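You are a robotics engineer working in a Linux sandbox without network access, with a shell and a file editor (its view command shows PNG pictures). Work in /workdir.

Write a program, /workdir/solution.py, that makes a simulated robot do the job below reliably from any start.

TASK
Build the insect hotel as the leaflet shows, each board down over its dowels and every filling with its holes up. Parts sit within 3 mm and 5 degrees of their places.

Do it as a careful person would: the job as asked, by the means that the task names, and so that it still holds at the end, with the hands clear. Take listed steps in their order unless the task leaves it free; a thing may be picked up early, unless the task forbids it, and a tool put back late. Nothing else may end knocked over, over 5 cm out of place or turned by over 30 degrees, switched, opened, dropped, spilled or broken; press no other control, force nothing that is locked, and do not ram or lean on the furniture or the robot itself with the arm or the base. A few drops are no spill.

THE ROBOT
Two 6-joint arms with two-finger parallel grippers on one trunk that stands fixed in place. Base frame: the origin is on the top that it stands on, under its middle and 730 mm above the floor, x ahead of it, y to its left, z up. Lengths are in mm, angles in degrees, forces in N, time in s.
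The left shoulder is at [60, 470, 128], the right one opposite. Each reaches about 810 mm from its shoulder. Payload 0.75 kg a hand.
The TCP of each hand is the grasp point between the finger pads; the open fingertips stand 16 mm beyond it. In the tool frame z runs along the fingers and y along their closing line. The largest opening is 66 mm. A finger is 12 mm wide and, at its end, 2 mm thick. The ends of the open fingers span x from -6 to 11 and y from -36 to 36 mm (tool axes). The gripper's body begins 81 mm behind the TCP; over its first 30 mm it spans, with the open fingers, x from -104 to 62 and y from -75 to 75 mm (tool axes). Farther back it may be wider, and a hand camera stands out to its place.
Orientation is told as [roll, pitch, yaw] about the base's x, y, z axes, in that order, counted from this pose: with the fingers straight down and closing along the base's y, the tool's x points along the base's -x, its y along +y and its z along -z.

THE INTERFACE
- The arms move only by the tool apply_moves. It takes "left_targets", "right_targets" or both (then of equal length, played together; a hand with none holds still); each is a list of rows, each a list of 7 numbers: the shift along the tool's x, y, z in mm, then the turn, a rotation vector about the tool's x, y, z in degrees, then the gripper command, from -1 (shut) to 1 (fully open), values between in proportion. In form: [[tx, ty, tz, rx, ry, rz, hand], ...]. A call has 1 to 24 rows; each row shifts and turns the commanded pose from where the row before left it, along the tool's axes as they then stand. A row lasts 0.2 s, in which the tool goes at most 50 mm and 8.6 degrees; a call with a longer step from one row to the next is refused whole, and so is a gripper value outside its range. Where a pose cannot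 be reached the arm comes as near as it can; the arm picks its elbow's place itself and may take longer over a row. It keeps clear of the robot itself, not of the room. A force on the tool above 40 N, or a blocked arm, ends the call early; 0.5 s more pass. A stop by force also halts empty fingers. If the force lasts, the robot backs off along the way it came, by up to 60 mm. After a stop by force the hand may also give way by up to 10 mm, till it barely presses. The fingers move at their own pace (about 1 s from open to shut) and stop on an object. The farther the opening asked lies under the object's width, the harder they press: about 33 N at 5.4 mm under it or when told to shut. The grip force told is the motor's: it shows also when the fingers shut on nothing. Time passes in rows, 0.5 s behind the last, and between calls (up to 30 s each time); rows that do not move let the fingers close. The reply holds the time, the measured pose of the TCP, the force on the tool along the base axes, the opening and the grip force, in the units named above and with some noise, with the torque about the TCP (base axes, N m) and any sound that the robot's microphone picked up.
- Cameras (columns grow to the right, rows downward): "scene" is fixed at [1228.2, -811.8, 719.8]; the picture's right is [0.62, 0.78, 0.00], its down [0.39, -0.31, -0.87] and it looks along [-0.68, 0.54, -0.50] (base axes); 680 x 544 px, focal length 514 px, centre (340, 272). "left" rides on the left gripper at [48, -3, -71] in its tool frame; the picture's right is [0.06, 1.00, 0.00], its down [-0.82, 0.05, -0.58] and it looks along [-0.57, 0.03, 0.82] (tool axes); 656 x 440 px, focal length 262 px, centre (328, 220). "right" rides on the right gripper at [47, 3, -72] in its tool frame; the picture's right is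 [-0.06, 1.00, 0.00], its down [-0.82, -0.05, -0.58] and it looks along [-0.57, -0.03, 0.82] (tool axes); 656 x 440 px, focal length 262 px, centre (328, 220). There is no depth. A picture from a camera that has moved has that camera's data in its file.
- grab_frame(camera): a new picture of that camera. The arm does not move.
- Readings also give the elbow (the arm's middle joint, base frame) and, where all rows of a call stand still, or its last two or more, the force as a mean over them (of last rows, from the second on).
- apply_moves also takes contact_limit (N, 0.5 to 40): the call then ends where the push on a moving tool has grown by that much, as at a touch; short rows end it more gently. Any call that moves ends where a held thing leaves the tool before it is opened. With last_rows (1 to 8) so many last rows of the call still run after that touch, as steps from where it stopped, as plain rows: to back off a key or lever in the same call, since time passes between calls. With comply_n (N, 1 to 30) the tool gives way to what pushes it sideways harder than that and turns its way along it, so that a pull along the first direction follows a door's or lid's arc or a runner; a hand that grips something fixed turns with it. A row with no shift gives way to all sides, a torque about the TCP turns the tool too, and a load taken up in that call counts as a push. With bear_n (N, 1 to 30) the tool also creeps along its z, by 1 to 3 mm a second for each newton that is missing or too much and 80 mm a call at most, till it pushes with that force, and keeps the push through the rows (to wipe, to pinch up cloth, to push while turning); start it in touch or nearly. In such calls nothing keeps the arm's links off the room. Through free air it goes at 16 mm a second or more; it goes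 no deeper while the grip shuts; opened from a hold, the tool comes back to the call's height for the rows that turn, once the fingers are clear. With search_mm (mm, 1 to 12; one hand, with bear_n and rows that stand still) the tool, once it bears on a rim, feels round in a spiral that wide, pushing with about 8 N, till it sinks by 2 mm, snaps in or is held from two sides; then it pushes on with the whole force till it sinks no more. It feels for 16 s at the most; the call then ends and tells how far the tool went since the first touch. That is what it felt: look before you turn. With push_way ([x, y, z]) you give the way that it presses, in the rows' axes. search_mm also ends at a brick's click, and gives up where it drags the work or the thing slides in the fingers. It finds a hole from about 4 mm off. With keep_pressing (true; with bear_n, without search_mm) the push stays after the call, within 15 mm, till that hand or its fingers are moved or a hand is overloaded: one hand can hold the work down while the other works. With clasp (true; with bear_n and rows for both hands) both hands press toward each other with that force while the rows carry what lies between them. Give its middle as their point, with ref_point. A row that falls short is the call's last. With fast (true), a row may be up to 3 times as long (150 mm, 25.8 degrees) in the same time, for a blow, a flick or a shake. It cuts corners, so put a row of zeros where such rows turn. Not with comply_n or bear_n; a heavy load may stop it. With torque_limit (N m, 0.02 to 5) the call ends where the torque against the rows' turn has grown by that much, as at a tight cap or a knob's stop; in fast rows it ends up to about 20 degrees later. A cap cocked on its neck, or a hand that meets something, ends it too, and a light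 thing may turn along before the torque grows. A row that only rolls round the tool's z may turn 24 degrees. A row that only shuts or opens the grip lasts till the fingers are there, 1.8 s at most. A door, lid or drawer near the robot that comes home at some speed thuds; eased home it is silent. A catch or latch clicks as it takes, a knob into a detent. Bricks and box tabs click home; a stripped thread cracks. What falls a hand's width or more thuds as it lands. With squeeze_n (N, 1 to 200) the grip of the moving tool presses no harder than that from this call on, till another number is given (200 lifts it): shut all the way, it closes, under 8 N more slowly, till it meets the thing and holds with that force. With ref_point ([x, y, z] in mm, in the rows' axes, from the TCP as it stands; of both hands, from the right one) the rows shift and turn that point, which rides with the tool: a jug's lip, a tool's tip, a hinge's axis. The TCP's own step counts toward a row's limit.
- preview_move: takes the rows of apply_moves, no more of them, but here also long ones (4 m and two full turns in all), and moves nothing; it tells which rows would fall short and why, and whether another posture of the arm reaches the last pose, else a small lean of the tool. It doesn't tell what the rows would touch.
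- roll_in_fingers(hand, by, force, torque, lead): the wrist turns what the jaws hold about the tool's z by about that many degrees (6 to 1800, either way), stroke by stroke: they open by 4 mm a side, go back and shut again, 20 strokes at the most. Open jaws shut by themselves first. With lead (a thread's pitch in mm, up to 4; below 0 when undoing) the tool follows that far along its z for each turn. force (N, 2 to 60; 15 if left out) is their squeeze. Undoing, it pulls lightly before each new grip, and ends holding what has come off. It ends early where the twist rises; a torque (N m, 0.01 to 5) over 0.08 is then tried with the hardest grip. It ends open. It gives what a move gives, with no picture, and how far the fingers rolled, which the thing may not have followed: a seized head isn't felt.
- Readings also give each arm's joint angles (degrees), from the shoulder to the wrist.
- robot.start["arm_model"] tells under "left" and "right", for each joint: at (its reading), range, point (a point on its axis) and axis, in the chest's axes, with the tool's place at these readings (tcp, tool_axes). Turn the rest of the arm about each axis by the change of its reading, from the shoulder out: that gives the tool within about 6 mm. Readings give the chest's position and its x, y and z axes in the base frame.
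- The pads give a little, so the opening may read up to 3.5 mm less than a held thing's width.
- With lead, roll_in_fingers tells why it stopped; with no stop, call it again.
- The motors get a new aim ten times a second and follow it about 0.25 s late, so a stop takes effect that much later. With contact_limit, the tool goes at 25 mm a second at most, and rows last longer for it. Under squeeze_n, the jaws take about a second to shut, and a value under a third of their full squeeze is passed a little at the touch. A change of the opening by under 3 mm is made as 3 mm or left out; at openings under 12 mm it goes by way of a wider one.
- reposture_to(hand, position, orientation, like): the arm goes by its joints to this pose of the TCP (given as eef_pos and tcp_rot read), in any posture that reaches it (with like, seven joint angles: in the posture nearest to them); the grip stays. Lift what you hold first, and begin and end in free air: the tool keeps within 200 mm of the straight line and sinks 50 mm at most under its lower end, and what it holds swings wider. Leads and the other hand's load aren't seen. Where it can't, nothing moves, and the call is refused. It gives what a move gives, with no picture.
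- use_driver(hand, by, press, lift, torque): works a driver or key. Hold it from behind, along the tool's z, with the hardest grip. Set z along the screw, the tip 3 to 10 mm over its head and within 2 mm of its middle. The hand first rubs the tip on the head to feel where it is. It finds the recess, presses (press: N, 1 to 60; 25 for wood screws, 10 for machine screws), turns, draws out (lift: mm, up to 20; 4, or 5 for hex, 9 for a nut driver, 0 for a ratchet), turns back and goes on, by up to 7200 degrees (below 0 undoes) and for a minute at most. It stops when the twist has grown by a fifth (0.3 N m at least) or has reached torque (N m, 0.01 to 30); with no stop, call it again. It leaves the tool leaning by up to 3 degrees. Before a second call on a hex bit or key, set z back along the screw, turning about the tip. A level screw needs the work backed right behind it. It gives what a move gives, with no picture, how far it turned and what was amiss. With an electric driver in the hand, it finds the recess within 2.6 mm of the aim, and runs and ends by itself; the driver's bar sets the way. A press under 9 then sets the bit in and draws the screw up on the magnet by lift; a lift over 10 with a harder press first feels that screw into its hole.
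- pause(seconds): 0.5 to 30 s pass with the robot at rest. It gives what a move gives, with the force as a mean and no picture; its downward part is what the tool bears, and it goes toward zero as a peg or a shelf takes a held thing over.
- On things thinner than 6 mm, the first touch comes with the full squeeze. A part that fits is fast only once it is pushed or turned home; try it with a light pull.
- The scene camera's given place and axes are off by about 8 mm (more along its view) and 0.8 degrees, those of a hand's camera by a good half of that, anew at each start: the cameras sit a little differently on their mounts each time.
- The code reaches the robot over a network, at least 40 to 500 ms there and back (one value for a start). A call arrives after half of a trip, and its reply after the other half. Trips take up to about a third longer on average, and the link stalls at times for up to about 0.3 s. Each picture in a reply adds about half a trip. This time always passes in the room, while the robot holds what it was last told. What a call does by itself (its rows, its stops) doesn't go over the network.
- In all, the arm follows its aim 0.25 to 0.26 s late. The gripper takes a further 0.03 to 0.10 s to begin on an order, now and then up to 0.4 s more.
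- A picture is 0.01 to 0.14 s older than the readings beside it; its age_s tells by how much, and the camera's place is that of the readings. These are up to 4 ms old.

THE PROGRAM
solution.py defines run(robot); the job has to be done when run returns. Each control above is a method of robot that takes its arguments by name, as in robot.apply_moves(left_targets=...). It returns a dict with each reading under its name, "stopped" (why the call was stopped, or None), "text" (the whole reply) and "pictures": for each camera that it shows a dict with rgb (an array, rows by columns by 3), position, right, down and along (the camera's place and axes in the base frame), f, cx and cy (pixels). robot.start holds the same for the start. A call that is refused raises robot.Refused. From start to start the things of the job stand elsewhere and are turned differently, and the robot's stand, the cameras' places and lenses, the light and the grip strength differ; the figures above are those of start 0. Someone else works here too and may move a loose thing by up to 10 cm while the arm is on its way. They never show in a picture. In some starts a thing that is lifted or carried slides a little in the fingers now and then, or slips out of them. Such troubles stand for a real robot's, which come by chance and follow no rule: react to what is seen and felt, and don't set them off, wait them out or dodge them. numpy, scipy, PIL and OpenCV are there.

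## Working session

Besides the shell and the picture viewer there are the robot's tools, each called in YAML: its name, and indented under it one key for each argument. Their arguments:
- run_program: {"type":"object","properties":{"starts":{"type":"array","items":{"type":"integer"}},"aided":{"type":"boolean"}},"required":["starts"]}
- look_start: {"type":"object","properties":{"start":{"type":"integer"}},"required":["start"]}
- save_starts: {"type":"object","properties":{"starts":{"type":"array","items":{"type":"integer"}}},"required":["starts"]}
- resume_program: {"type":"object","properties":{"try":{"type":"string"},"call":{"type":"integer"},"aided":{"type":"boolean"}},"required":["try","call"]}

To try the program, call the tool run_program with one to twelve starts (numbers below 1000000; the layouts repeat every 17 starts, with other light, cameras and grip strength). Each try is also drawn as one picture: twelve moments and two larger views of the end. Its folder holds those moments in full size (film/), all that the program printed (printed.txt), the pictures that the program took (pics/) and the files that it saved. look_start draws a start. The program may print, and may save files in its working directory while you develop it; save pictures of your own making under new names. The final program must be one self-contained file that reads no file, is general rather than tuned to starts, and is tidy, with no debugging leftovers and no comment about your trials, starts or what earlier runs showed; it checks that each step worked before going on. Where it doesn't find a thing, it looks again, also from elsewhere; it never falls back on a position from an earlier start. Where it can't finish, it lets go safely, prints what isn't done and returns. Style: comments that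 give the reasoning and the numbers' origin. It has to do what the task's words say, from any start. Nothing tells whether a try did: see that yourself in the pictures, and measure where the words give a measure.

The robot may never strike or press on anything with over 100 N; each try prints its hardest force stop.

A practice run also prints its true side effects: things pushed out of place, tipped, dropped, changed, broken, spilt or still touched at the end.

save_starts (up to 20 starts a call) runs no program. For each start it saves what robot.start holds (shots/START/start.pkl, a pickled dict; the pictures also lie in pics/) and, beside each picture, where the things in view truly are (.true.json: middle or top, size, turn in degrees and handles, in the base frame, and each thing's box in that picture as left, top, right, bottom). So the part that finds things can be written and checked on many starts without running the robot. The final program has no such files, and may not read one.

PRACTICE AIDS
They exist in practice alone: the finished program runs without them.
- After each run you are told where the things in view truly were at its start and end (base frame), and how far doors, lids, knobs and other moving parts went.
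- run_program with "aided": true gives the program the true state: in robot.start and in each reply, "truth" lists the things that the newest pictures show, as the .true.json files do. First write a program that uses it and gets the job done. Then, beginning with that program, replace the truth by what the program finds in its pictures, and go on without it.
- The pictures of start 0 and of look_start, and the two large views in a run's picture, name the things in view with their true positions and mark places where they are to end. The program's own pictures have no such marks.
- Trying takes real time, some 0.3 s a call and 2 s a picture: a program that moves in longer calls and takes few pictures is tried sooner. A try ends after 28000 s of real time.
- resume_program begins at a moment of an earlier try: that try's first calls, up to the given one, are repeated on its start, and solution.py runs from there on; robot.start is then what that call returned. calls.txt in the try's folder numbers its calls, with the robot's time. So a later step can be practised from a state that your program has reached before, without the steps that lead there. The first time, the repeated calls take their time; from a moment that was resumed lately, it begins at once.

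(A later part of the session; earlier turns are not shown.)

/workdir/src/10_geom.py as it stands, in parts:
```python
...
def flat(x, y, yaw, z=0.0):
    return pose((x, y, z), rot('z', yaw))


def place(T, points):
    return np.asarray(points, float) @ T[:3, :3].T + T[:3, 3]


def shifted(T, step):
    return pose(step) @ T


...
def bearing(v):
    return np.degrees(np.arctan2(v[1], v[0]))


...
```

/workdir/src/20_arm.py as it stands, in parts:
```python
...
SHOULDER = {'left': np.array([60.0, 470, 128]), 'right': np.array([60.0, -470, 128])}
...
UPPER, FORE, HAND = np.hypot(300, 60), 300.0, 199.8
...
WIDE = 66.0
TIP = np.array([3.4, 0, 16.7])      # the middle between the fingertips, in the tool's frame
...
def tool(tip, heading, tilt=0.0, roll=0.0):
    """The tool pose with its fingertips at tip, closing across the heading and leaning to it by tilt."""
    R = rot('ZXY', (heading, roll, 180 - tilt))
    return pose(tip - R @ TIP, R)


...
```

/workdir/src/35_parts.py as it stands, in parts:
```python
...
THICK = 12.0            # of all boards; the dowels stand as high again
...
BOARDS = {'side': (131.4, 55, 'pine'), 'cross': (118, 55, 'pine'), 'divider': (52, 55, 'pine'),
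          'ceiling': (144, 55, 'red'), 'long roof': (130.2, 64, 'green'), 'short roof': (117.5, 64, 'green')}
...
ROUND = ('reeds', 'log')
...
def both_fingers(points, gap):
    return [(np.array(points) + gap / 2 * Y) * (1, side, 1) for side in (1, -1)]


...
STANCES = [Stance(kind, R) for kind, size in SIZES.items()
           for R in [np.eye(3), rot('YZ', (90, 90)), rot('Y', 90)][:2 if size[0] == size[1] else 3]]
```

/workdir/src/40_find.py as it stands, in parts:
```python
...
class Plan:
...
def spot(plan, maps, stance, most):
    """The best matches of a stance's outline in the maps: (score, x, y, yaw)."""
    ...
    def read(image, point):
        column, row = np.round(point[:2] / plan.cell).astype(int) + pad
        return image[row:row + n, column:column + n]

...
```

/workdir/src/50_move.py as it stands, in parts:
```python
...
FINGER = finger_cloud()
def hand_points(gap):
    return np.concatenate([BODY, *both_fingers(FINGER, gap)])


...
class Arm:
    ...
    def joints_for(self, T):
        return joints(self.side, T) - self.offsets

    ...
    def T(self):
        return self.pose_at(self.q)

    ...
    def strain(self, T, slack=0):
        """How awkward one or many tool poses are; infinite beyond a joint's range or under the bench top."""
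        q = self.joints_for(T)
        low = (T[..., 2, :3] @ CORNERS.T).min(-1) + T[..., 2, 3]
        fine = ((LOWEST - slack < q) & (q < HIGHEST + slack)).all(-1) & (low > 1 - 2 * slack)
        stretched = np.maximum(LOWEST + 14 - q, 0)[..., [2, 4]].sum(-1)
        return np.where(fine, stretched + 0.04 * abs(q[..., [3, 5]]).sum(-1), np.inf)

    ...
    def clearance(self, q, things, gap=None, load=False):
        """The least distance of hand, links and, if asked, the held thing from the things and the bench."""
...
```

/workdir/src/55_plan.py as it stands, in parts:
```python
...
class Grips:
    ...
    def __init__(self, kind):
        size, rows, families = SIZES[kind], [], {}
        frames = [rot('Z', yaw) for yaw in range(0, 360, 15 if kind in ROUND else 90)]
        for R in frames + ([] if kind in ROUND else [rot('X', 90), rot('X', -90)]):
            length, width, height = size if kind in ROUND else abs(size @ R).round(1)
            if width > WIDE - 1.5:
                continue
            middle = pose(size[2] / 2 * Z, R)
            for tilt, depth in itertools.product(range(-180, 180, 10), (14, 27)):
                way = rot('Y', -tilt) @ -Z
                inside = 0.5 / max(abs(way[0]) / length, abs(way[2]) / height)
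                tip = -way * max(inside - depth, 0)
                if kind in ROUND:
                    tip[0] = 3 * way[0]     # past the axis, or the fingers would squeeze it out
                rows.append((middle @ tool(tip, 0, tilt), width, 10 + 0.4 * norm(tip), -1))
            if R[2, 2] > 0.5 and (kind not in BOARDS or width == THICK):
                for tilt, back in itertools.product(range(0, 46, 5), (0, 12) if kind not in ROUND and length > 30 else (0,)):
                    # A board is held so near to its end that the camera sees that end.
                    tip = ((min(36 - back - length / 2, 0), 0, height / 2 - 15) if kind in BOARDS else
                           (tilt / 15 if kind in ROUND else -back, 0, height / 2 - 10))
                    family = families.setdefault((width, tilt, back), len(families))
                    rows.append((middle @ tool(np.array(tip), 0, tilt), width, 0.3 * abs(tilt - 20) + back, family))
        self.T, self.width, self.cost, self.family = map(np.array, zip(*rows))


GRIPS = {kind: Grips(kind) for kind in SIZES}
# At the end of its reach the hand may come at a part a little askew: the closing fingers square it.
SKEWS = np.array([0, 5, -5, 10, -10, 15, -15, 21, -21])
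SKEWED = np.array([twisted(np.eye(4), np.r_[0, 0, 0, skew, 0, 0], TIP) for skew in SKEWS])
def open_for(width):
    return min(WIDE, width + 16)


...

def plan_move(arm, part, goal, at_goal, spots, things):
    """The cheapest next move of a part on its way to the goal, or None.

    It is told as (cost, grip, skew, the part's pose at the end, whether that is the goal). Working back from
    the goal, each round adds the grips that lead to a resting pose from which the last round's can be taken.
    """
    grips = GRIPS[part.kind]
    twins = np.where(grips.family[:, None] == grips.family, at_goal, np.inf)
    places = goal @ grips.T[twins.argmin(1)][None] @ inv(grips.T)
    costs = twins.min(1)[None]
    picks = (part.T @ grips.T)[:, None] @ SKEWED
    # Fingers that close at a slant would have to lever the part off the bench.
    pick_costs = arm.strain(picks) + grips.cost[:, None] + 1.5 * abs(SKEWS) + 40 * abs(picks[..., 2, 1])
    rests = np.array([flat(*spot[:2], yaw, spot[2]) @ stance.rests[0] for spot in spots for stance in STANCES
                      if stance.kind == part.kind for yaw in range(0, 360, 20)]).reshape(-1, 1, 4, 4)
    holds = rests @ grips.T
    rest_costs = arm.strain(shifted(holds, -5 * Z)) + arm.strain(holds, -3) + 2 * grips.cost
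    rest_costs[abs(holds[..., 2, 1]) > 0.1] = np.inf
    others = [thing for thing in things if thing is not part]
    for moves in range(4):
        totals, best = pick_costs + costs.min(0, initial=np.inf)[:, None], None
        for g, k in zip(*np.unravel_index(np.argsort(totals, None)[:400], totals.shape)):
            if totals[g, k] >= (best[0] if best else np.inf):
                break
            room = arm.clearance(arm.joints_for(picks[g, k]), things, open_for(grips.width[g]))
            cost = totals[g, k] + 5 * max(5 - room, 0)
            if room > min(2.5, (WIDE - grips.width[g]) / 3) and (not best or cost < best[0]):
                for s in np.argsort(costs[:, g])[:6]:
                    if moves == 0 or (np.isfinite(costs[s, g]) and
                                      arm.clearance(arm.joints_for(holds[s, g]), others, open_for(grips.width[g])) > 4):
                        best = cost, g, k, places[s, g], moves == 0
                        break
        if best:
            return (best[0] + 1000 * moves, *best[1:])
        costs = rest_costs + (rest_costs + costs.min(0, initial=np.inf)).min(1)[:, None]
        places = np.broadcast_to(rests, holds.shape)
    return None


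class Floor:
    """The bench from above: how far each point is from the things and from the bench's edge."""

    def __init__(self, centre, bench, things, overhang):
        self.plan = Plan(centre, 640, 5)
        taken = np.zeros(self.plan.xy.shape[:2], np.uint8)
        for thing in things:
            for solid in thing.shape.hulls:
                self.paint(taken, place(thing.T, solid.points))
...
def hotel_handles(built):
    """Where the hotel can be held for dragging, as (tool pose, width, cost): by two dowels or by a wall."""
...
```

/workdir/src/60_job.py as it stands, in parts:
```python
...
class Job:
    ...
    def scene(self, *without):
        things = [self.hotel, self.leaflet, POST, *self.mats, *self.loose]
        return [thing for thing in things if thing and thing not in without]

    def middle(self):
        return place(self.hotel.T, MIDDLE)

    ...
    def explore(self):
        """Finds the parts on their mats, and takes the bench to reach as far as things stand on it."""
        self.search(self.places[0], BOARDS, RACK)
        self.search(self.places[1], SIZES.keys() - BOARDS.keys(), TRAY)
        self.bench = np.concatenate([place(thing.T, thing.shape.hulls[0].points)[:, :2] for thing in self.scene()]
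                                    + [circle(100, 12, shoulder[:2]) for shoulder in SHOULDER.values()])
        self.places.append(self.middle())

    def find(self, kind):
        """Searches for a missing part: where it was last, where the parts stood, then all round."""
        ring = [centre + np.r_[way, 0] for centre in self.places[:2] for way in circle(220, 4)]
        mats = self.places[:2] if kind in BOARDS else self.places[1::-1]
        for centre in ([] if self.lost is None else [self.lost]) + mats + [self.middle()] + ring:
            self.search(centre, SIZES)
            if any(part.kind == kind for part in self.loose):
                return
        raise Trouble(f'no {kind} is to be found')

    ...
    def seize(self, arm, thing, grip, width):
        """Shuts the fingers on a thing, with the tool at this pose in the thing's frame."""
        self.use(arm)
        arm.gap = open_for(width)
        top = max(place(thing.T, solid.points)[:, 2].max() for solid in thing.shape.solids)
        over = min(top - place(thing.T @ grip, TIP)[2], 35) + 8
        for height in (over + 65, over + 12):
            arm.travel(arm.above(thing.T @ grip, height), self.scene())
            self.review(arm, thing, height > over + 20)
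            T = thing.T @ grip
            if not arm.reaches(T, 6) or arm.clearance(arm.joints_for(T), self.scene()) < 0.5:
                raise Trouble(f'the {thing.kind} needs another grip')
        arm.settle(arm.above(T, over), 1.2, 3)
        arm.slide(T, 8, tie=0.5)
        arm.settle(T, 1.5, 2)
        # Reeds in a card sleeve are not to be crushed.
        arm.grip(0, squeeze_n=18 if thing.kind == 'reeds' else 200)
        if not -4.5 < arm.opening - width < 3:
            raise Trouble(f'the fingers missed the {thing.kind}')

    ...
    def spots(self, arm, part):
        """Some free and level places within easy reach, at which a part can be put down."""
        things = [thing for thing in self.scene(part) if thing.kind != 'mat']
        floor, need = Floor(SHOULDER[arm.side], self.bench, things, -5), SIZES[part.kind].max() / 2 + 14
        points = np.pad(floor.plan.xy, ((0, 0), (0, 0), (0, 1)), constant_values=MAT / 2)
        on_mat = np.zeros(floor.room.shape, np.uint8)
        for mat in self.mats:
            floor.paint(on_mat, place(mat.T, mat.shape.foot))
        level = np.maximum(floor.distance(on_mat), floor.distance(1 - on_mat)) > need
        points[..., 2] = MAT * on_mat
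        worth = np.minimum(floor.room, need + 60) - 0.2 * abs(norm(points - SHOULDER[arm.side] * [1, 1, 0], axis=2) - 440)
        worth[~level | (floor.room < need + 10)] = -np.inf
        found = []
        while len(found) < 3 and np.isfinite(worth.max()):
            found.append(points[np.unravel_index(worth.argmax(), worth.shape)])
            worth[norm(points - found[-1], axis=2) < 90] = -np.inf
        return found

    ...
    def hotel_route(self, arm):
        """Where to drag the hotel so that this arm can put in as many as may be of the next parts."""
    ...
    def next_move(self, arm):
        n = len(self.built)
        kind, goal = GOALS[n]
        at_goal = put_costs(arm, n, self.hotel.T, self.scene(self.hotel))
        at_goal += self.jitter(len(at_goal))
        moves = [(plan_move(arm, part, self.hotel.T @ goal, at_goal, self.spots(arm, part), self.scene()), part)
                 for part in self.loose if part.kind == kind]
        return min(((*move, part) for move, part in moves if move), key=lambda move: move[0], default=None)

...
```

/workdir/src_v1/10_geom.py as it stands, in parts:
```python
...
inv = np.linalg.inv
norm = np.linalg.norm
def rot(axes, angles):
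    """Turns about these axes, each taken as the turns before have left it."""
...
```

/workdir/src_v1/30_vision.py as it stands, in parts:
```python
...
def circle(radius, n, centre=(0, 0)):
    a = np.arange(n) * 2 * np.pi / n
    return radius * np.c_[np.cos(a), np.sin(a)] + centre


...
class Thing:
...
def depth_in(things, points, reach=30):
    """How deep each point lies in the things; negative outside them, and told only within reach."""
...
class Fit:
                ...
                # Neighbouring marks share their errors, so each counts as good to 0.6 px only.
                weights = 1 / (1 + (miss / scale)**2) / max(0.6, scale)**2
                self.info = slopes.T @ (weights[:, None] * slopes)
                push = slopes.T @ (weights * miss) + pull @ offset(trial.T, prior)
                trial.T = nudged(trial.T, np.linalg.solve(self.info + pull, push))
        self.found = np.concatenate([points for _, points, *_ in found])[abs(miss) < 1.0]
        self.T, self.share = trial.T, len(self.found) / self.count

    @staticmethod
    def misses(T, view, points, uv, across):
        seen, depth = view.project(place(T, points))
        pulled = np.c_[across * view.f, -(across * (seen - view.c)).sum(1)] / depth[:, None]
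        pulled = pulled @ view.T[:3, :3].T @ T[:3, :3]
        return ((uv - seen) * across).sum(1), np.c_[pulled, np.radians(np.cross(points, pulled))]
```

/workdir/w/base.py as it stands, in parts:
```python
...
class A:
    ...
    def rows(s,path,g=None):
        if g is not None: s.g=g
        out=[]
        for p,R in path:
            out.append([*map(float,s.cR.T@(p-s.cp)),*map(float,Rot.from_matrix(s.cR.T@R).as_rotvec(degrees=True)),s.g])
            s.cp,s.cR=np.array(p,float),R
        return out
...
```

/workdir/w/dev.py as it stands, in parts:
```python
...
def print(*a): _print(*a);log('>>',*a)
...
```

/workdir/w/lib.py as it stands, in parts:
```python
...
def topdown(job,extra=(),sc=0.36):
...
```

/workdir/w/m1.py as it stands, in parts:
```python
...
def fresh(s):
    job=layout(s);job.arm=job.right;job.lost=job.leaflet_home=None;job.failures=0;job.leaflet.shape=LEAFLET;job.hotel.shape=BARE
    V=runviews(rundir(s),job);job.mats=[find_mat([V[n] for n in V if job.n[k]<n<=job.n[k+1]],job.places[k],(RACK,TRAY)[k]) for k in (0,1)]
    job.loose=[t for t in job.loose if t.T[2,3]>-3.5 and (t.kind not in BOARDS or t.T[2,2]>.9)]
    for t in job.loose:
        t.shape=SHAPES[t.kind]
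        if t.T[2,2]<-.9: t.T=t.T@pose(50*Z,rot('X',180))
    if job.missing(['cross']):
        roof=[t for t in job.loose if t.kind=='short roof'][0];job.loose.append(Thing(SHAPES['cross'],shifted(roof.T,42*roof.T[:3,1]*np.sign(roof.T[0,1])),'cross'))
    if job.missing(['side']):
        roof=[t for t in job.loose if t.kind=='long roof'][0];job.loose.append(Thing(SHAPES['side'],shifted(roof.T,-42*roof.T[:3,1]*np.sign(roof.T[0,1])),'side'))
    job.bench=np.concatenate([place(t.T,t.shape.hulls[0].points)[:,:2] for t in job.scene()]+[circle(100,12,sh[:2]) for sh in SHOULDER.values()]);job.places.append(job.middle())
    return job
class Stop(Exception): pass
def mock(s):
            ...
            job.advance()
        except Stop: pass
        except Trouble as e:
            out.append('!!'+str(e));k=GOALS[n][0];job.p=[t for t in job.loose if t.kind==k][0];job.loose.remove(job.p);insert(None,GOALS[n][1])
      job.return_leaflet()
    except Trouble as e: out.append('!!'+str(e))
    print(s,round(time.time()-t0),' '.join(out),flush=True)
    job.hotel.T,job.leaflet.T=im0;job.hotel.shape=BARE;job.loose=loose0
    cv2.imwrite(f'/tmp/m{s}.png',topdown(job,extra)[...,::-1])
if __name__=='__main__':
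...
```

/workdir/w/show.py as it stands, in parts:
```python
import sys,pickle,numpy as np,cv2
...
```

View /workdir/w/v.png

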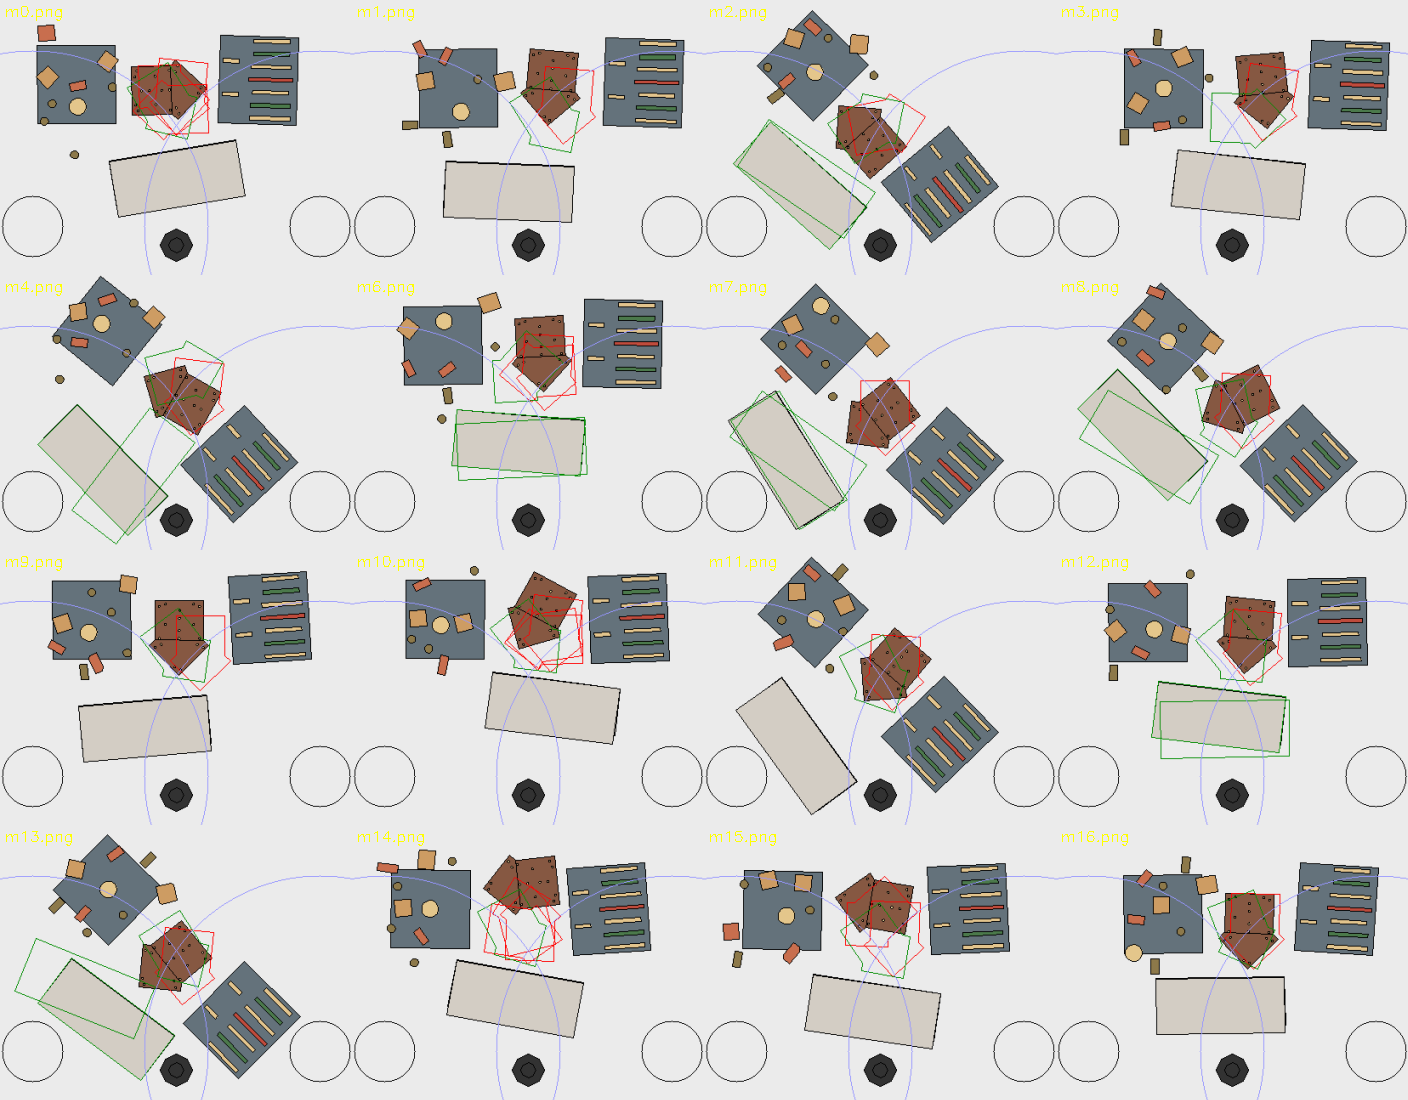

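```bash
cd /workdir; python3 - <<'E'
p='src/60_job.py';s=open(p).read()
a=s.index("        self.bench = np.concatenate(");b=s.index("    def find(")
s=s[:a]+'''        self.places.append(self.middle())
        self.measure_bench()

    def measure_bench(self):
        """The two mats lie along the bench, which reaches at least as far as things and arms stand on it."""
        points = np.concatenate([place(thing.T, thing.shape.hulls[0].points)[:, :2] for thing in self.scene()]
                                + [circle(100, 12, shoulder[:2]) for shoulder in SHOULDER.values()])
        axes = rot('Z', bearing(self.places[1] - self.places[0]))[:2, :2]
        self.bench = np.array(list(itertools.product(*np.sort(points @ axes, 0)[[0, -1]].T))) @ axes.T

'''+s[b:]
s=s.replace('"""Finds the parts on their mats, and takes the bench to reach as far as things stand on it."""','"""Finds the parts on their mats."""')
open(p,'w').write(s)
p='w/m1.py';s=open(p).read()
a=s.index("    job.bench=");b=s.index("    return job")
s=s[:a]+"    job.places.append(job.middle());job.measure_bench()\n"+s[b:]
s=s.replace("topdown(job,extra)","topdown(job,extra+[(job.bench[[0,1,3,2]],(200,0,200))])")
open(p,'w').write(s)
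E
export OMP_NUM_THREADS=1 OPENBLAS_NUM_THREADS=1; (python3 w/m1.py 2 4 7 > /tmp/a.txt 2>&1 & python3 w/m1.py 8 11 13 > /tmp/b.txt 2>&1; wait); cat /tmp/a.txt /tmp/b.txt; python3 w/show.py 3 0.9 $(for s in 2 4 7 8 11 13; do echo /tmp/m$s.png; done)
cat > w/t10.py <<'E'
__name__='x';exec(open('/workdir/w/m1.py').read())
for s in (6,9,10,12):
    job=fresh(s);arm=job.right;t=max((t for t in job.loose if t.kind=='cross'),key=lambda t:t.T[0,3]);G=GRIPS['cross']
    picks=(t.T@G.T)[:,None]@SKEWED;w=picks[...,:3,3]-HAND*picks[...,:3,2]-SHOULDER['right'];d=norm(w,axis=-1);st=arm.strain(picks)
    print(s,t.T[:3,3],bearing(t.T[:,0]),np.isfinite(st).sum(),arm.offsets)
    for g,k in np.argwhere(np.isfinite(st))[::4][:8]: print('  ',G.family[g],G.width[g],SKEWS[k],place(G.T[g],TIP),picks[g,k,:3,2],arm.joints_for(picks[g,k]).round(),arm.clearance(arm.joints_for(picks[g,k]),job.scene(),28))
E
python3 w/t10.py
```

```text
2 10 <Hr 16/16 t15 w32> si41 si20 cr20 cr20 di21 di20 ce20 lo20 sh20 <Ll 31/31 t32 w3> bl21 bl38/15 br31 br41 re20 re30 re35 re44 lo40 <Ll 31/31 t32 w3>
4 11 <Hr 16/16 t5 w32> si20 si25 cr21 cr21 di21 di21 ce21 lo21 sh20 <Ll 29/29 t32 w3> <Hr 7/7 t0 w12> bl25 bl44 br20 br34/-15 re20 re20 re20 re46 lo31 <Ll 29/29 t32 w3>
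7 10 <Hr 8/8 t0 w32> si21 si30 cr20 cr20 di21 di21 ce20 lo21 sh21 <Ll 34/34 t32 w3> bl26 bl37 br21 br21 re20 re20 re20 re30 lo30/-10 <Ll 33/33 t32 w3>
8 11 <Hr 9/9 t5 w32> si20 si21 cr21 cr20 di21 di21 ce21 lo21 sh20 <Ll 33/33 t32 w3> bl41 bl20 br26 br41~ br25 re25 re19 re19 re41~ re20 lo30 <Ll 33/33 t32 w3>
11 12 <Hr 6/6 t5 w32> si20 si24 cr19 cr20 di21 di20 ce21 lo21 sh20 <Ll 28/28 t32 w3> <Hr 9/9 t5 w12> bl21 bl31 br35 br35/21 re20 re21 re20 re50/-5~ re20 lo30 <Ll 29/29 t32 w3>
13 11 <Hr 8/8 t5 w32> si20 si25 cr21 cr20 di21 di20 ce20 lo20 sh20 <Ll 31/31 t32 w3> bl26 bl30 br21 br45 re20 re20 re45 re41~ re20 lo30 <Ll 31/31 t32 w3>
6 [ 701.68 -354.88    9.31] 88.61726141491769 122 [-0.28  0.26 -0.5   1.7  -1.25 -5.66]
   -1 12.0 21 [ 0.16  0.   28.41] [ 0.34 -0.18 -0.92] [ 16.  60.  28. -17.  77. -68.] -5.446239667027498
   -1 12.0 21 [-0.16  0.   28.41] [ 0.35  0.15 -0.93] [  9.  52.  43.   4.  65. -74.] -5.5038017760625735
   -1 12.0 15 [-8.88  0.   42.88] [ 0.26  0.47 -0.84] [  1.  58.  32.  27.  76. -82.] -1.6699489823229854
   -1 12.0 15 [-14.08   0.    44.28] [ 0.26  0.61 -0.75] [ -2.  58.  36.  39.  75. -87.] -4.405367224743941
   -1 12.0 15 [-22.05   0.    46.  ] [ 0.27  0.73 -0.63] [ -6.  59.  37.  50.  76. -92.] -4.409614556406154
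   -1 12.0 15 [-35.51   0.    48.  ] [ 0.27  0.83 -0.49] [ -9.  63.  36.  60.  80. -95.] -0.0962564286421852
   -1 12.0 21 [-45.84   0.    44.19] [ 0.37  0.87 -0.33] [ -12.   59.   50.   73.   75. -106.] 2.2273487974501904
   2 12.0 21 [-23.   0.  40.] [ 0.35  0.07 -0.94] [  8.  52.  41.  -1.  68. -74.] -1.6271357140325406
9 [ 709.05 -339.33    8.5 ] 94.22018023011024 49 [ 0.29  0.1   0.04 -0.61 -1.12  1.86]
   -1 12.0 21 [ 0.16  0.   28.41] [ 0.37 -0.13 -0.92] [ 16.  60.  27. -13.  74. -80.] -5.485261708264375
   -1 12.0 21 [-0.16  0.   28.41] [ 0.35  0.2  -0.92] [  9.  55.  37.   9.  66. -87.] -5.485261708264147
   -1 12.0 21 [-2.38  0.   31.62] [ 0.33  0.5  -0.8 ] [  2.  55.  41.  33.  65. -98.] -5.485261708264375
   -1 12.0 21 [-12.09   0.    37.64] [ 0.31  0.74 -0.59] [  -4.   59.   40.   55.   70. -106.] -5.485261708264034
   1 12.0 21 [-35.   0.  40.] [ 0.36  0.03 -0.93] [  9.  55.  35.  -1.  70. -87.] -2.046764444892915
   5 12.0 21 [-35.   0.  40.] [ 0.35  0.2  -0.92] [  5.  54.  37.  11.  68. -91.] -2.6923634943731827
   9 12.0 21 [-35.   0.  40.] [ 0.34  0.35 -0.87] [  2.  54.  38.  22.  68. -95.] -3.2599355008170505
   13 12.0 21 [-35.   0.  40.] [ 0.33  0.5  -0.8 ] [ -1.  56.  39.  34.  69. -99.] -2.0467644448928013
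10 [ 705.48 -365.82    8.08] 92.41807258355996 81 [-0.72  0.02 -0.28  1.05  0.26 -4.29]
   -1 12.0 21 [ 0.16  0.   28.41] [ 0.34 -0.15 -0.93] [ 14.  60.  28. -14.  75. -75.] -5.485261708264147
   -1 12.0 21 [-0.16  0.   28.41] [ 0.32  0.18 -0.93] [  8.  55.  37.   7.  67. -81.] -5.485261708264375
   -1 12.0 21 [-2.38  0.   31.62] [ 0.31  0.48 -0.82] [  1.  55.  41.  31.  66. -90.] -5.485261708264488
   -1 12.0 21 [-12.09   0.    37.64] [ 0.31  0.73 -0.61] [ -6.  59.  41.  52.  71. -98.] -5.485261708264261
   1 12.0 21 [-35.   0.  40.] [ 0.33  0.02 -0.94] [  8.  55.  35.  -3.  71. -81.] -2.046764444892915
   5 12.0 21 [-35.   0.  40.] [ 0.32  0.18 -0.93] [  4.  54.  37.   9.  70. -85.] -2.6923634943728985
   9 12.0 21 [-35.   0.  40.] [ 0.32  0.33 -0.89] [  1.  55.  38.  20.  69. -88.] -3.2599355008171074
   13 12.0 21 [-35.   0.  40.] [ 0.31  0.48 -0.82] [ -2.  56.  39.  31.  70. -92.] -2.0467644448930287
12 [ 695.91 -349.84    7.65] 91.41613605277524 104 [ 0.33 -0.07  0.1  -0.5   0.83  3.47]
   -1 12.0 21 [ 5.22  0.   41.84] [ 0.37 -0.31 -0.88] [ 19.  59.  30. -25.  76. -76.] -3.524199997662663
   -1 12.0 21 [ 0.  0. 41.] [ 0.37  0.01 -0.93] [ 12.  51.  43.  -4.  64. -82.] -2.0691759891591346
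   -1 12.0 15 [-0.16  0.   28.41] [ 0.26  0.18 -0.95] [  8.  57.  32.   9.  73. -86.] -3.7576742965188714
   -1 12.0 15 [-0.77  0.   29.63] [ 0.26  0.34 -0.9 ] [  4.  56.  36.  20.  70. -91.] -3.7470347039742364
   -1 12.0 15 [-2.38  0.   31.62] [ 0.25  0.49 -0.83] [  1.  56.  39.  32.  70. -96.] -3.7357449067670814
   -1 12.0 15 [-5.72  0.   34.32] [ 0.25  0.63 -0.73] [  -2.   57.   40.   43.   71. -101.] -5.0721989356769654
   -1 12.0 15 [-12.09   0.    37.64] [ 0.25  0.75 -0.61] [  -5.   60.   40.   54.   73. -106.] -4.127468545119363
   -1 12.0 15 [-24.25   0.    41.5 ] [ 0.24  0.85 -0.48] [  -9.   63.   37.   63.   78. -108.] -4.741112263595284
```

View /workdir/w/v.png

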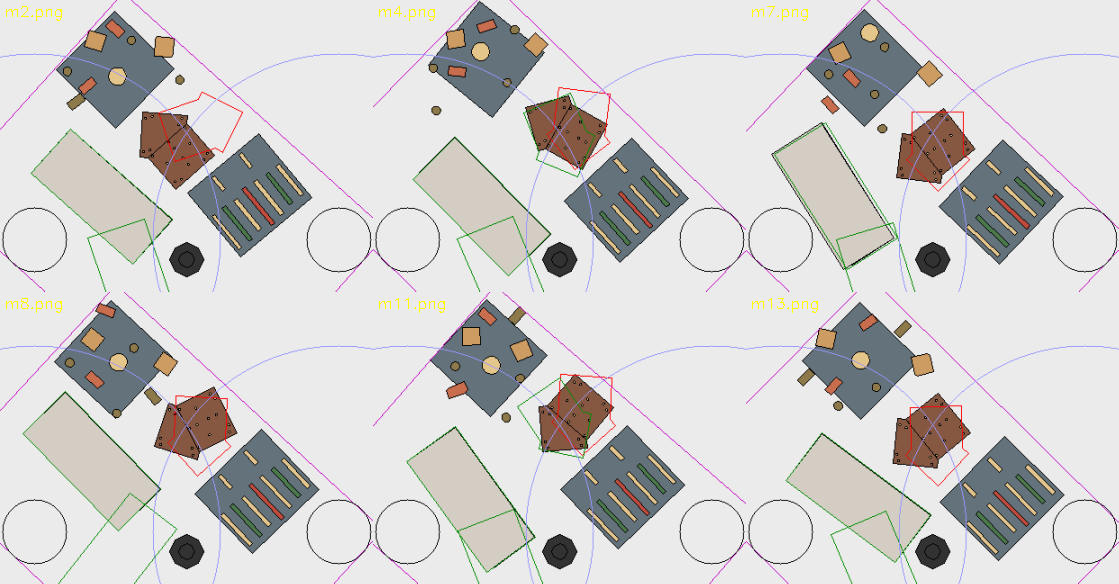

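```bash
cd /workdir; python3 - <<'E'
p='src/55_plan.py';s=open(p).read()
a=s.index("                for tilt, back in itertools");b=s.index("        self.T, self.width")
s=s[:a]+'''                for tilt, (x, depth, cost) in itertools.product(range(0, 46, 5), self.pinches(kind, length)):
                    tip = np.array([x + (kind in ROUND) * tilt / 15, 0, height / 2 - depth])
                    family = families.setdefault((width, tilt, cost), len(families))
                    rows.append((middle @ tool(tip, 0, tilt), width, 0.3 * abs(tilt - 20) + cost, family))
'''+s[b:]
s=s.replace('''

GRIPS = {''','''
    @staticmethod
    def pinches(kind, length):
        """Where to pinch a part's top: how far from its middle, how deep, and at what cost."""
        if kind in BOARDS:
            # So near to its end that the camera sees that end.
            near = min(34 - length / 2, 0)
            return [(near, 15, 0), (near - 10, 15, 8), (near - 4, 9, 12)]
        return [(0, 10, 0)] + [(-12, 10, 14)] * bool(kind not in ROUND and length > 30)


GRIPS = {''',1)
s=s.replace("return min(WIDE, width + 16)","return min(WIDE, width + (11 if width == THICK else 16))")
open(p,'w').write(s)
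E
cat > w/t10.py <<'E'
__name__='x';exec(open('/workdir/w/m1.py').read())
_pm=plan_move;N=[0]
def plan_move(arm,part,goal,at_goal,spots,things):
    r=_pm(arm,part,goal,at_goal,spots,things)
    if r and not r[-1]:
        print(part.kind,part.T[:3,3],part.T[:3,2],'->',round(r[0]),r[3][:3,3],r[3][:3,2],np.round(spots).tolist(),np.isfinite(at_goal).sum());N[0]+=1
        if N[0]>4: raise SystemExit
    return r
mock(int(sys.argv[1]))
E
python3 w/t10.py 6; python3 w/t10.py 9
```

```text
block [708.47 132.33   1.71] [ 0.07 -0.21  0.98] -> 1108 [370.  465.   26.5] [1. 0. 0.] [[395.0, 465.0, 0.0], [500.0, 490.0, 0.0], [45.0, 140.0, 0.0]] 5
block [708.47 132.33   1.71] [ 0.07 -0.21  0.98] -> 1098 [370.  465.   26.5] [1. 0. 0.] [[395.0, 465.0, 0.0], [610.0, 460.0, 0.0], [500.0, 490.0, 0.0]] 14
reeds [381.14 259.78  11.49] [0.99 0.14 0.01] -> 1059 [467.5  361.65  22.  ] [ 0.5  -0.87  0.  ] [[500.0, 465.0, 0.0], [480.0, 340.0, 9.0], [485.0, 250.0, 9.0]] 7
reeds [381.14 259.78  11.49] [0.99 0.14 0.01] -> 1060 [467.5  361.65  22.  ] [ 0.5  -0.87  0.  ] [[500.0, 465.0, 0.0], [480.0, 340.0, 9.0], [485.0, 250.0, 9.0]] 16
reeds [381.14 259.78  11.49] [0.99 0.14 0.01] -> 1059 [467.5  361.65  22.  ] [ 0.5  -0.87  0.  ] [[500.0, 465.0, 0.0], [480.0, 340.0, 9.0], [485.0, 250.0, 9.0]] 7
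reeds [377.69 299.07  11.92] [ 1.   0.1 -0. ] -> 2098 [376.51 358.55  13.  ] [ 0.94 -0.34  0.  ] [[500.0, 455.0, 0.0], [400.0, 260.0, 0.0], [400.0, 350.0, 0.0]] 41
reeds [377.69 299.07  11.92] [ 1.   0.1 -0. ] -> 2095 [376.51 358.55  13.  ] [ 0.94 -0.34  0.  ] [[500.0, 455.0, 0.0], [400.0, 260.0, 0.0], [400.0, 350.0, 0.0]] 42
reeds [377.69 299.07  11.92] [ 1.   0.1 -0. ] -> 2096 [376.51 293.55  13.  ] [ 0.94 -0.34  0.  ] [[500.0, 455.0, 0.0], [400.0, 195.0, 0.0], [400.0, 285.0, 0.0]] 62
reeds [377.69 299.07  11.92] [ 1.   0.1 -0. ] -> 2096 [376.51 293.55  13.  ] [ 0.94 -0.34  0.  ] [[500.0, 455.0, 0.0], [400.0, 195.0, 0.0], [400.0, 285.0, 0.0]] 62
reeds [376.51 293.55  13.  ] [ 0.94 -0.34  0.  ] -> 2093 [376.51 293.55  13.  ] [ 0.94 -0.34  0.  ] [[500.0, 455.0, 0.0], [400.0, 195.0, 0.0], [400.0, 285.0, 0.0]] 62
```

```bash
cd /workdir; python3 - <<'E'
p='src/55_plan.py';s=open(p).read()
a=s.index("def plan_move(");b=s.index("class Floor")
s=s[:a]+'''def plan_move(arm, part, goal, at_goal, spots, things):
    """The cheapest next move of a part on its way to the goal, or None.

    It is told as (cost, grip, skew, the part's pose at the end, whether that is the goal).
    """
    grips = GRIPS[part.kind]
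    twins = np.where(grips.family[:, None] == grips.family, at_goal, np.inf)
    rests = np.array([flat(*spot[:2], yaw, spot[2]) @ stance.rests[0] for spot in spots for stance in STANCES
                      if stance.kind == part.kind for yaw in range(0, 360, 20)]).reshape(-1, 4, 4)
    holds = rests[:, None] @ grips.T
    at_rest = arm.strain(shifted(holds, -4 * Z)) + arm.strain(holds, -3) + grips.cost + 30 * (1 - rests[:, 2, 2:3])
    at_rest[abs(holds[..., 2, 1]) > 0.1] = np.inf
    # Working back from the goal: the cost of going on from each resting pose and grip, with so many moves to come.
    onward = [twins.min(1)[None]]
    for _ in range(3):
        onward.append(at_rest + (at_rest + onward[-1].min(0, initial=np.inf)).min(1)[:, None])

    def room(T, g):
        return arm.clearance(arm.joints_for(T), things, open_for(grips.width[g]))

    @functools.cache
    def leads_on(rest, moves):
        return cheapest(rests[rest], moves) is not None

    def cheapest(T, moves):
        picks = (T @ grips.T)[:, None] @ SKEWED
        # Fingers that close at a slant have to lever the part off the bench.
        totals = (arm.strain(picks) + 1.5 * abs(SKEWS) + 40 * abs(picks[..., 2, 1])
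                  + (grips.cost + onward[moves].min(0, initial=np.inf))[:, None])
        best = (np.inf,)
        for g, k in zip(*np.unravel_index(np.argsort(totals, None)[:500], totals.shape)):
            if totals[g, k] >= best[0]:
                break
            fingers = place(picks[g, k], np.concatenate(both_fingers(FINGER, open_for(grips.width[g]))))
            straddles = depth_in([Thing(part.shape, T)], fingers).max() < -min(2, (WIDE - grips.width[g]) / 3)
            clear = room(picks[g, k], g) if straddles else 0
            cost = totals[g, k] + 5 * max(6 - clear, 0)
            if clear < 2 or cost >= best[0]:
                continue
            if moves == 0:
                best = cost, g, k, goal @ grips.T[twins[g].argmin()] @ inv(grips.T[g]), True
            for rest in np.argsort(onward[moves][:, g])[:12] if moves else ():
                if np.isfinite(onward[moves][rest, g]) and room(holds[rest, g], g) > 5 and leads_on(rest, moves - 1):
                    best = cost + 1000 * moves, g, k, rests[rest], False
                    totals += 1000 * moves * (totals < 1000)
                    break
        return best if len(best) > 1 else None

    return next(filter(None, (cheapest(part.T, moves) for moves in range(4))), None)


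'''+s[b:]
s=s.replace('''                    best = cost + 1000 * moves, g, k, rests[rest], False
                    totals += 1000 * moves * (totals < 1000)
''','''                    best = cost, g, k, rests[rest], False
''').replace("return best if len(best) > 1 else None","return (best[0] + 1000 * moves, *best[1:]) if len(best) > 1 else None")
open(p,'w').write(s)
p='src/60_job.py';s=open(p).read()
s=s.replace("self.spots(arm, part), self.scene()), part)","self.spots(arm, part), self.scene(part)), part)").replace("len(found) < 3 and","len(found) < 4 and")
open(p,'w').write(s)
E
cat > w/mall.sh <<'E'
export OMP_NUM_THREADS=1 OPENBLAS_NUM_THREADS=1; cd /workdir; (python3 w/m1.py 0 1 2 3 4 6 7 8 > /tmp/a.txt 2>&1 & python3 w/m1.py 9 10 11 12 13 14 15 16 > /tmp/b.txt 2>&1; wait); cat /tmp/a.txt /tmp/b.txt
E
bash w/mall.sh
```

```text
0 18 <Hl 19/26 t15 w27> <Hl 8/8 t15 w32> si20 si25 cr21 cr31/5 di20 di26 <Hl 13/13 t25 w12> ce20 lo6 sh36 <Hl 7/7 t40 w12> bl24 bl20 br20 br20~ br20~ br25 re21 re20 re20 re20 lo29
1 13 <Hr 7/7 t15 w32> si20 si20 cr20 cr20/5 di20 di20 ce20 lo21 sh21 <Hr 8/8 t0 w12> bl24 bl20 br34 br34 re24 re43 re20~ re20 (none) lo28
2 13 <Hr 16/16 t15 w32> si39 si20 cr20 cr20 di21 di20 ce20 lo20 sh20 <Ll 31/31 t32 w3> bl21 bl38/15 br31 br41 re20 re30 re35 re44/5 lo40 <Ll 31/31 t32 w3>
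3 16 <Hr 5/5 t5 w32> si20 si25 cr20 cr10/5 di20 di21 ce20 lo20 sh20 <Hr 14/14 t0 w12> bl20 bl24 br35 br30 re20 re20 re41 re41~ re20 lo44
9 21 <Hr 8/8 t10 w27> si20 si30 cr35 !!the cross cannot be brought to its place di26 di31/5 ce21 lo16 sh20/10 <Hr 8/8 t15 w12> bl40 bl20 br34 br22 re25 re20 re19 re10~ re40~ re20 lo29
10 16 <Hl 9/10 t15 w27> <Hr 2/2 t5 w32> si21 si35 cr21 !!the cross cannot be brought to its place di20 di26/5 <Hr 13/13 t35 w12> ce21 lo5 sh20/10 <Hr 9/9 t25 w12> bl40 bl20 br40 br51 re25 re24 re43 (none) !!the log cannot be brought to its place
11 13 <Hr 6/6 t5 w32> si20 si24 cr19 cr20 di21 di20 ce21 lo21 sh20 <Ll 28/28 t32 w3> <Hr 9/9 t5 w12> bl21 bl31 br35 br35/21 re20 re21 re20 re50/-5~ re20 lo30 <Ll 29/29 t32 w3>
12 11 <Hr 5/5 t0 w27> si20 si40 cr40 cr20/15 di35 di35 ce20 lo15 sh20/5 <Ll 5/5 t43 w3> <Hr 7/7 t15 w12> bl35 bl20 br35 br40/5 re20 re46 re43 (none) lo29 <Lr 5/5 t43 w3>
13 21 <Hr 8/8 t5 w32> si20 si25 cr21 cr20 di21 di20 ce20 lo20 sh20 <Ll 31/31 t32 w3> bl26 bl30 br21 br45 re20 re20 re45 re41~ re20 lo30 <Ll 31/31 t32 w3>
14 15 !!the hotel has no handle within reach <Hr 17/17 t45 w12> si30 cr20 cr10/10 di20 di25 ce26 lo21 <Hr 11/11 t40 w12> sh30 <Hr 7/7 t20 w12> bl29 bl20 br34 br15/5 re20 re20 re19 re26 lo29
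15 14 <Hl 8/15 t15 w28> <Hr 8/8 t10 w27> si19 si40 cr30 cr15/5 di25 di20 ce20 lo20 sh20 <Hr 6/6 t10 w12> bl20 bl19 br54/10 br50~ br20 re18 re21 re47/-21 (none) lo29
16 13 <Hr 3/3 t5 w32> si20 si30 cr35 cr20 di25 di21 ce20 lo20 sh20 <Hr 5/5 t10 w12> bl45 bl31/-5 br34 br33 re30 re24 re46/-21 re2~ re45 lo31
```

```bash
cd /workdir; free -m | head -2; /usr/bin/time -v python3 w/m1.py 4 2>&1 | egrep "^4|Maximum res|Error|line"; cat > w/t10.py <<'E'
__name__='x';exec(open('/workdir/w/m1.py').read())
for s in (9,10):
    job=fresh(s);arm=job.right;t=max((t for t in job.loose if t.kind=='cross'),key=lambda t:t.T[0,3]);G=GRIPS['cross']
    picks=(t.T@G.T)[:,None]@SKEWED;st=arm.strain(picks);L=[]
    for g,k in np.argwhere(np.isfinite(st)):
        L.append((round(arm.clearance(arm.joints_for(picks[g,k]),job.scene(t),23),1),round(depth_in([t],place(picks[g,k],hand_points(23))).max(),1),G.family[g],SKEWS[k],place(G.T[g],TIP),picks[g,k,:3,2],arm.joints_for(picks[g,k]).round()))
    for l in sorted(L,key=lambda l:-min(l[0],-l[1]))[:5]: print(s,*l)
job=fresh(14);print(job.middle(),job.hotel.T[:2,0]);H=hotel_handles([]);print(len(H),sorted({(round(h[1]),*place(h[0],TIP)[:2].round(-1).tolist()) for h in H}))
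job=fresh(10);print([(t.kind,t.T[:3,3].round().tolist()) for t in job.loose if t.kind not in BOARDS])
E
python3 w/t10.py
```

```text
               total        used        free      shared  buff/cache   available
Mem:            3987         340        3619          13         243        3646
bash: line 189: /usr/bin/time: No such file or directory
9 1.7 -3.3 2 21 [-29.   0.  46.] [ 0.36  0.03 -0.93] [  9.  55.  33.  -1.  71. -86.]
9 1.7 -3.3 5 21 [-29.   0.  46.] [ 0.36  0.12 -0.93] [  8.  54.  35.   5.  70. -88.]
9 1.7 -2.8 8 21 [-29.   0.  46.] [ 0.35  0.2  -0.92] [  6.  54.  36.  10.  69. -90.]
9 1.7 -2.0 11 21 [-29.   0.  46.] [ 0.34  0.28 -0.9 ] [  4.  54.  37.  16.  69. -92.]
9 0.9 -2.0 14 21 [-29.   0.  46.] [ 0.34  0.35 -0.87] [  3.  54.  38.  22.  69. -94.]
10 1.7 -3.3 2 21 [-29.   0.  46.] [ 0.33  0.02 -0.94] [  8.  56.  33.  -3.  72. -80.]
10 1.7 -3.3 5 21 [-29.   0.  46.] [ 0.33  0.1  -0.94] [  6.  55.  34.   3.  71. -82.]
10 1.7 -2.8 8 21 [-29.   0.  46.] [ 0.32  0.18 -0.93] [  5.  55.  35.   8.  71. -84.]
10 1.7 -2.0 11 21 [-29.   0.  46.] [ 0.32  0.26 -0.91] [  3.  54.  36.  14.  70. -85.]
10 0.9 -2.0 14 21 [-29.   0.  46.] [ 0.32  0.33 -0.89] [  1.  54.  37.  20.  70. -87.]
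[608.53  13.93   0.  ] [0.99 0.11]
96 [(27, -60.0, -60.0), (27, -60.0, 60.0), (27, 0.0, 140.0), (27, 60.0, -60.0), (27, 60.0, 60.0), (28, -70.0, 70.0), (28, 70.0, 70.0), (32, 0.0, -30.0), (32, 0.0, 30.0), (37, -70.0, 60.0), (37, 70.0, 60.0), (46, 0.0, 0.0)]
[('log', [555.0, 286.0, 8.0]), ('block', [564.0, 211.0, 6.0]), ('brick', [430.0, 278.0, 2.0]), ('brick', [689.0, 348.0, 6.0]), ('reeds', [733.0, 177.0, -1.0]), ('block', [577.0, 360.0, 6.0]), ('reeds', [478.0, 326.0, 7.0]), ('reeds', [509.0, 381.0, 7.0])]
```

```bash
cd /workdir; sed -i 's/if clear < 2 or cost >= best/if clear < 1.2 or cost >= best/' src/55_plan.py; sed -i 's/self.scene()) < 0.5:/self.scene()) < -1:/' src/60_job.py; timeout 100 python3 w/m1.py 4; echo rc $?; cat > w/t10.py <<'E'
__name__='x';exec(open('/workdir/w/m1.py').read())
job=fresh(14);path=job.hotel_route(job.right);print(np.c_[path[:,:2,3],bearing(path[:,:,0].T)].round()[:6].tolist(),len(path))
H=hotel_handles([]);holds=np.array([h[0] for h in H])
for arm in (job.left,job.right):
    st=arm.strain(path[:,None]@holds,-1);L=np.isfinite(st).cumprod(0).sum(0)
    print(arm.side,[(int(L[h]),round(arm.clearance(arm.joints_for(path[0]@holds[h]),job.scene(job.hotel),30)),round(np.degrees(np.arccos(-holds[h][2,2])))) for h in np.flatnonzero(L)])
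E
python3 w/t10.py
```

```text
4 15 <Hr 16/16 t5 w32> si20 si25 cr21 cr21 di21 di21 ce21 lo21 sh20 <Ll 29/29 t32 w3> <Hr 7/7 t0 w12> bl25 bl44 br20 br34/-15 re20 re20 re20 re46 lo31 <Ll 29/29 t32 w3>
rc 0
[[612.0, -18.0, 6.0], [602.0, -18.0, 6.0], [592.0, -18.0, 6.0], [582.0, -18.0, 6.0], [572.0, -18.0, 6.0], [562.0, -18.0, 6.0]] 17
left []
right []
```

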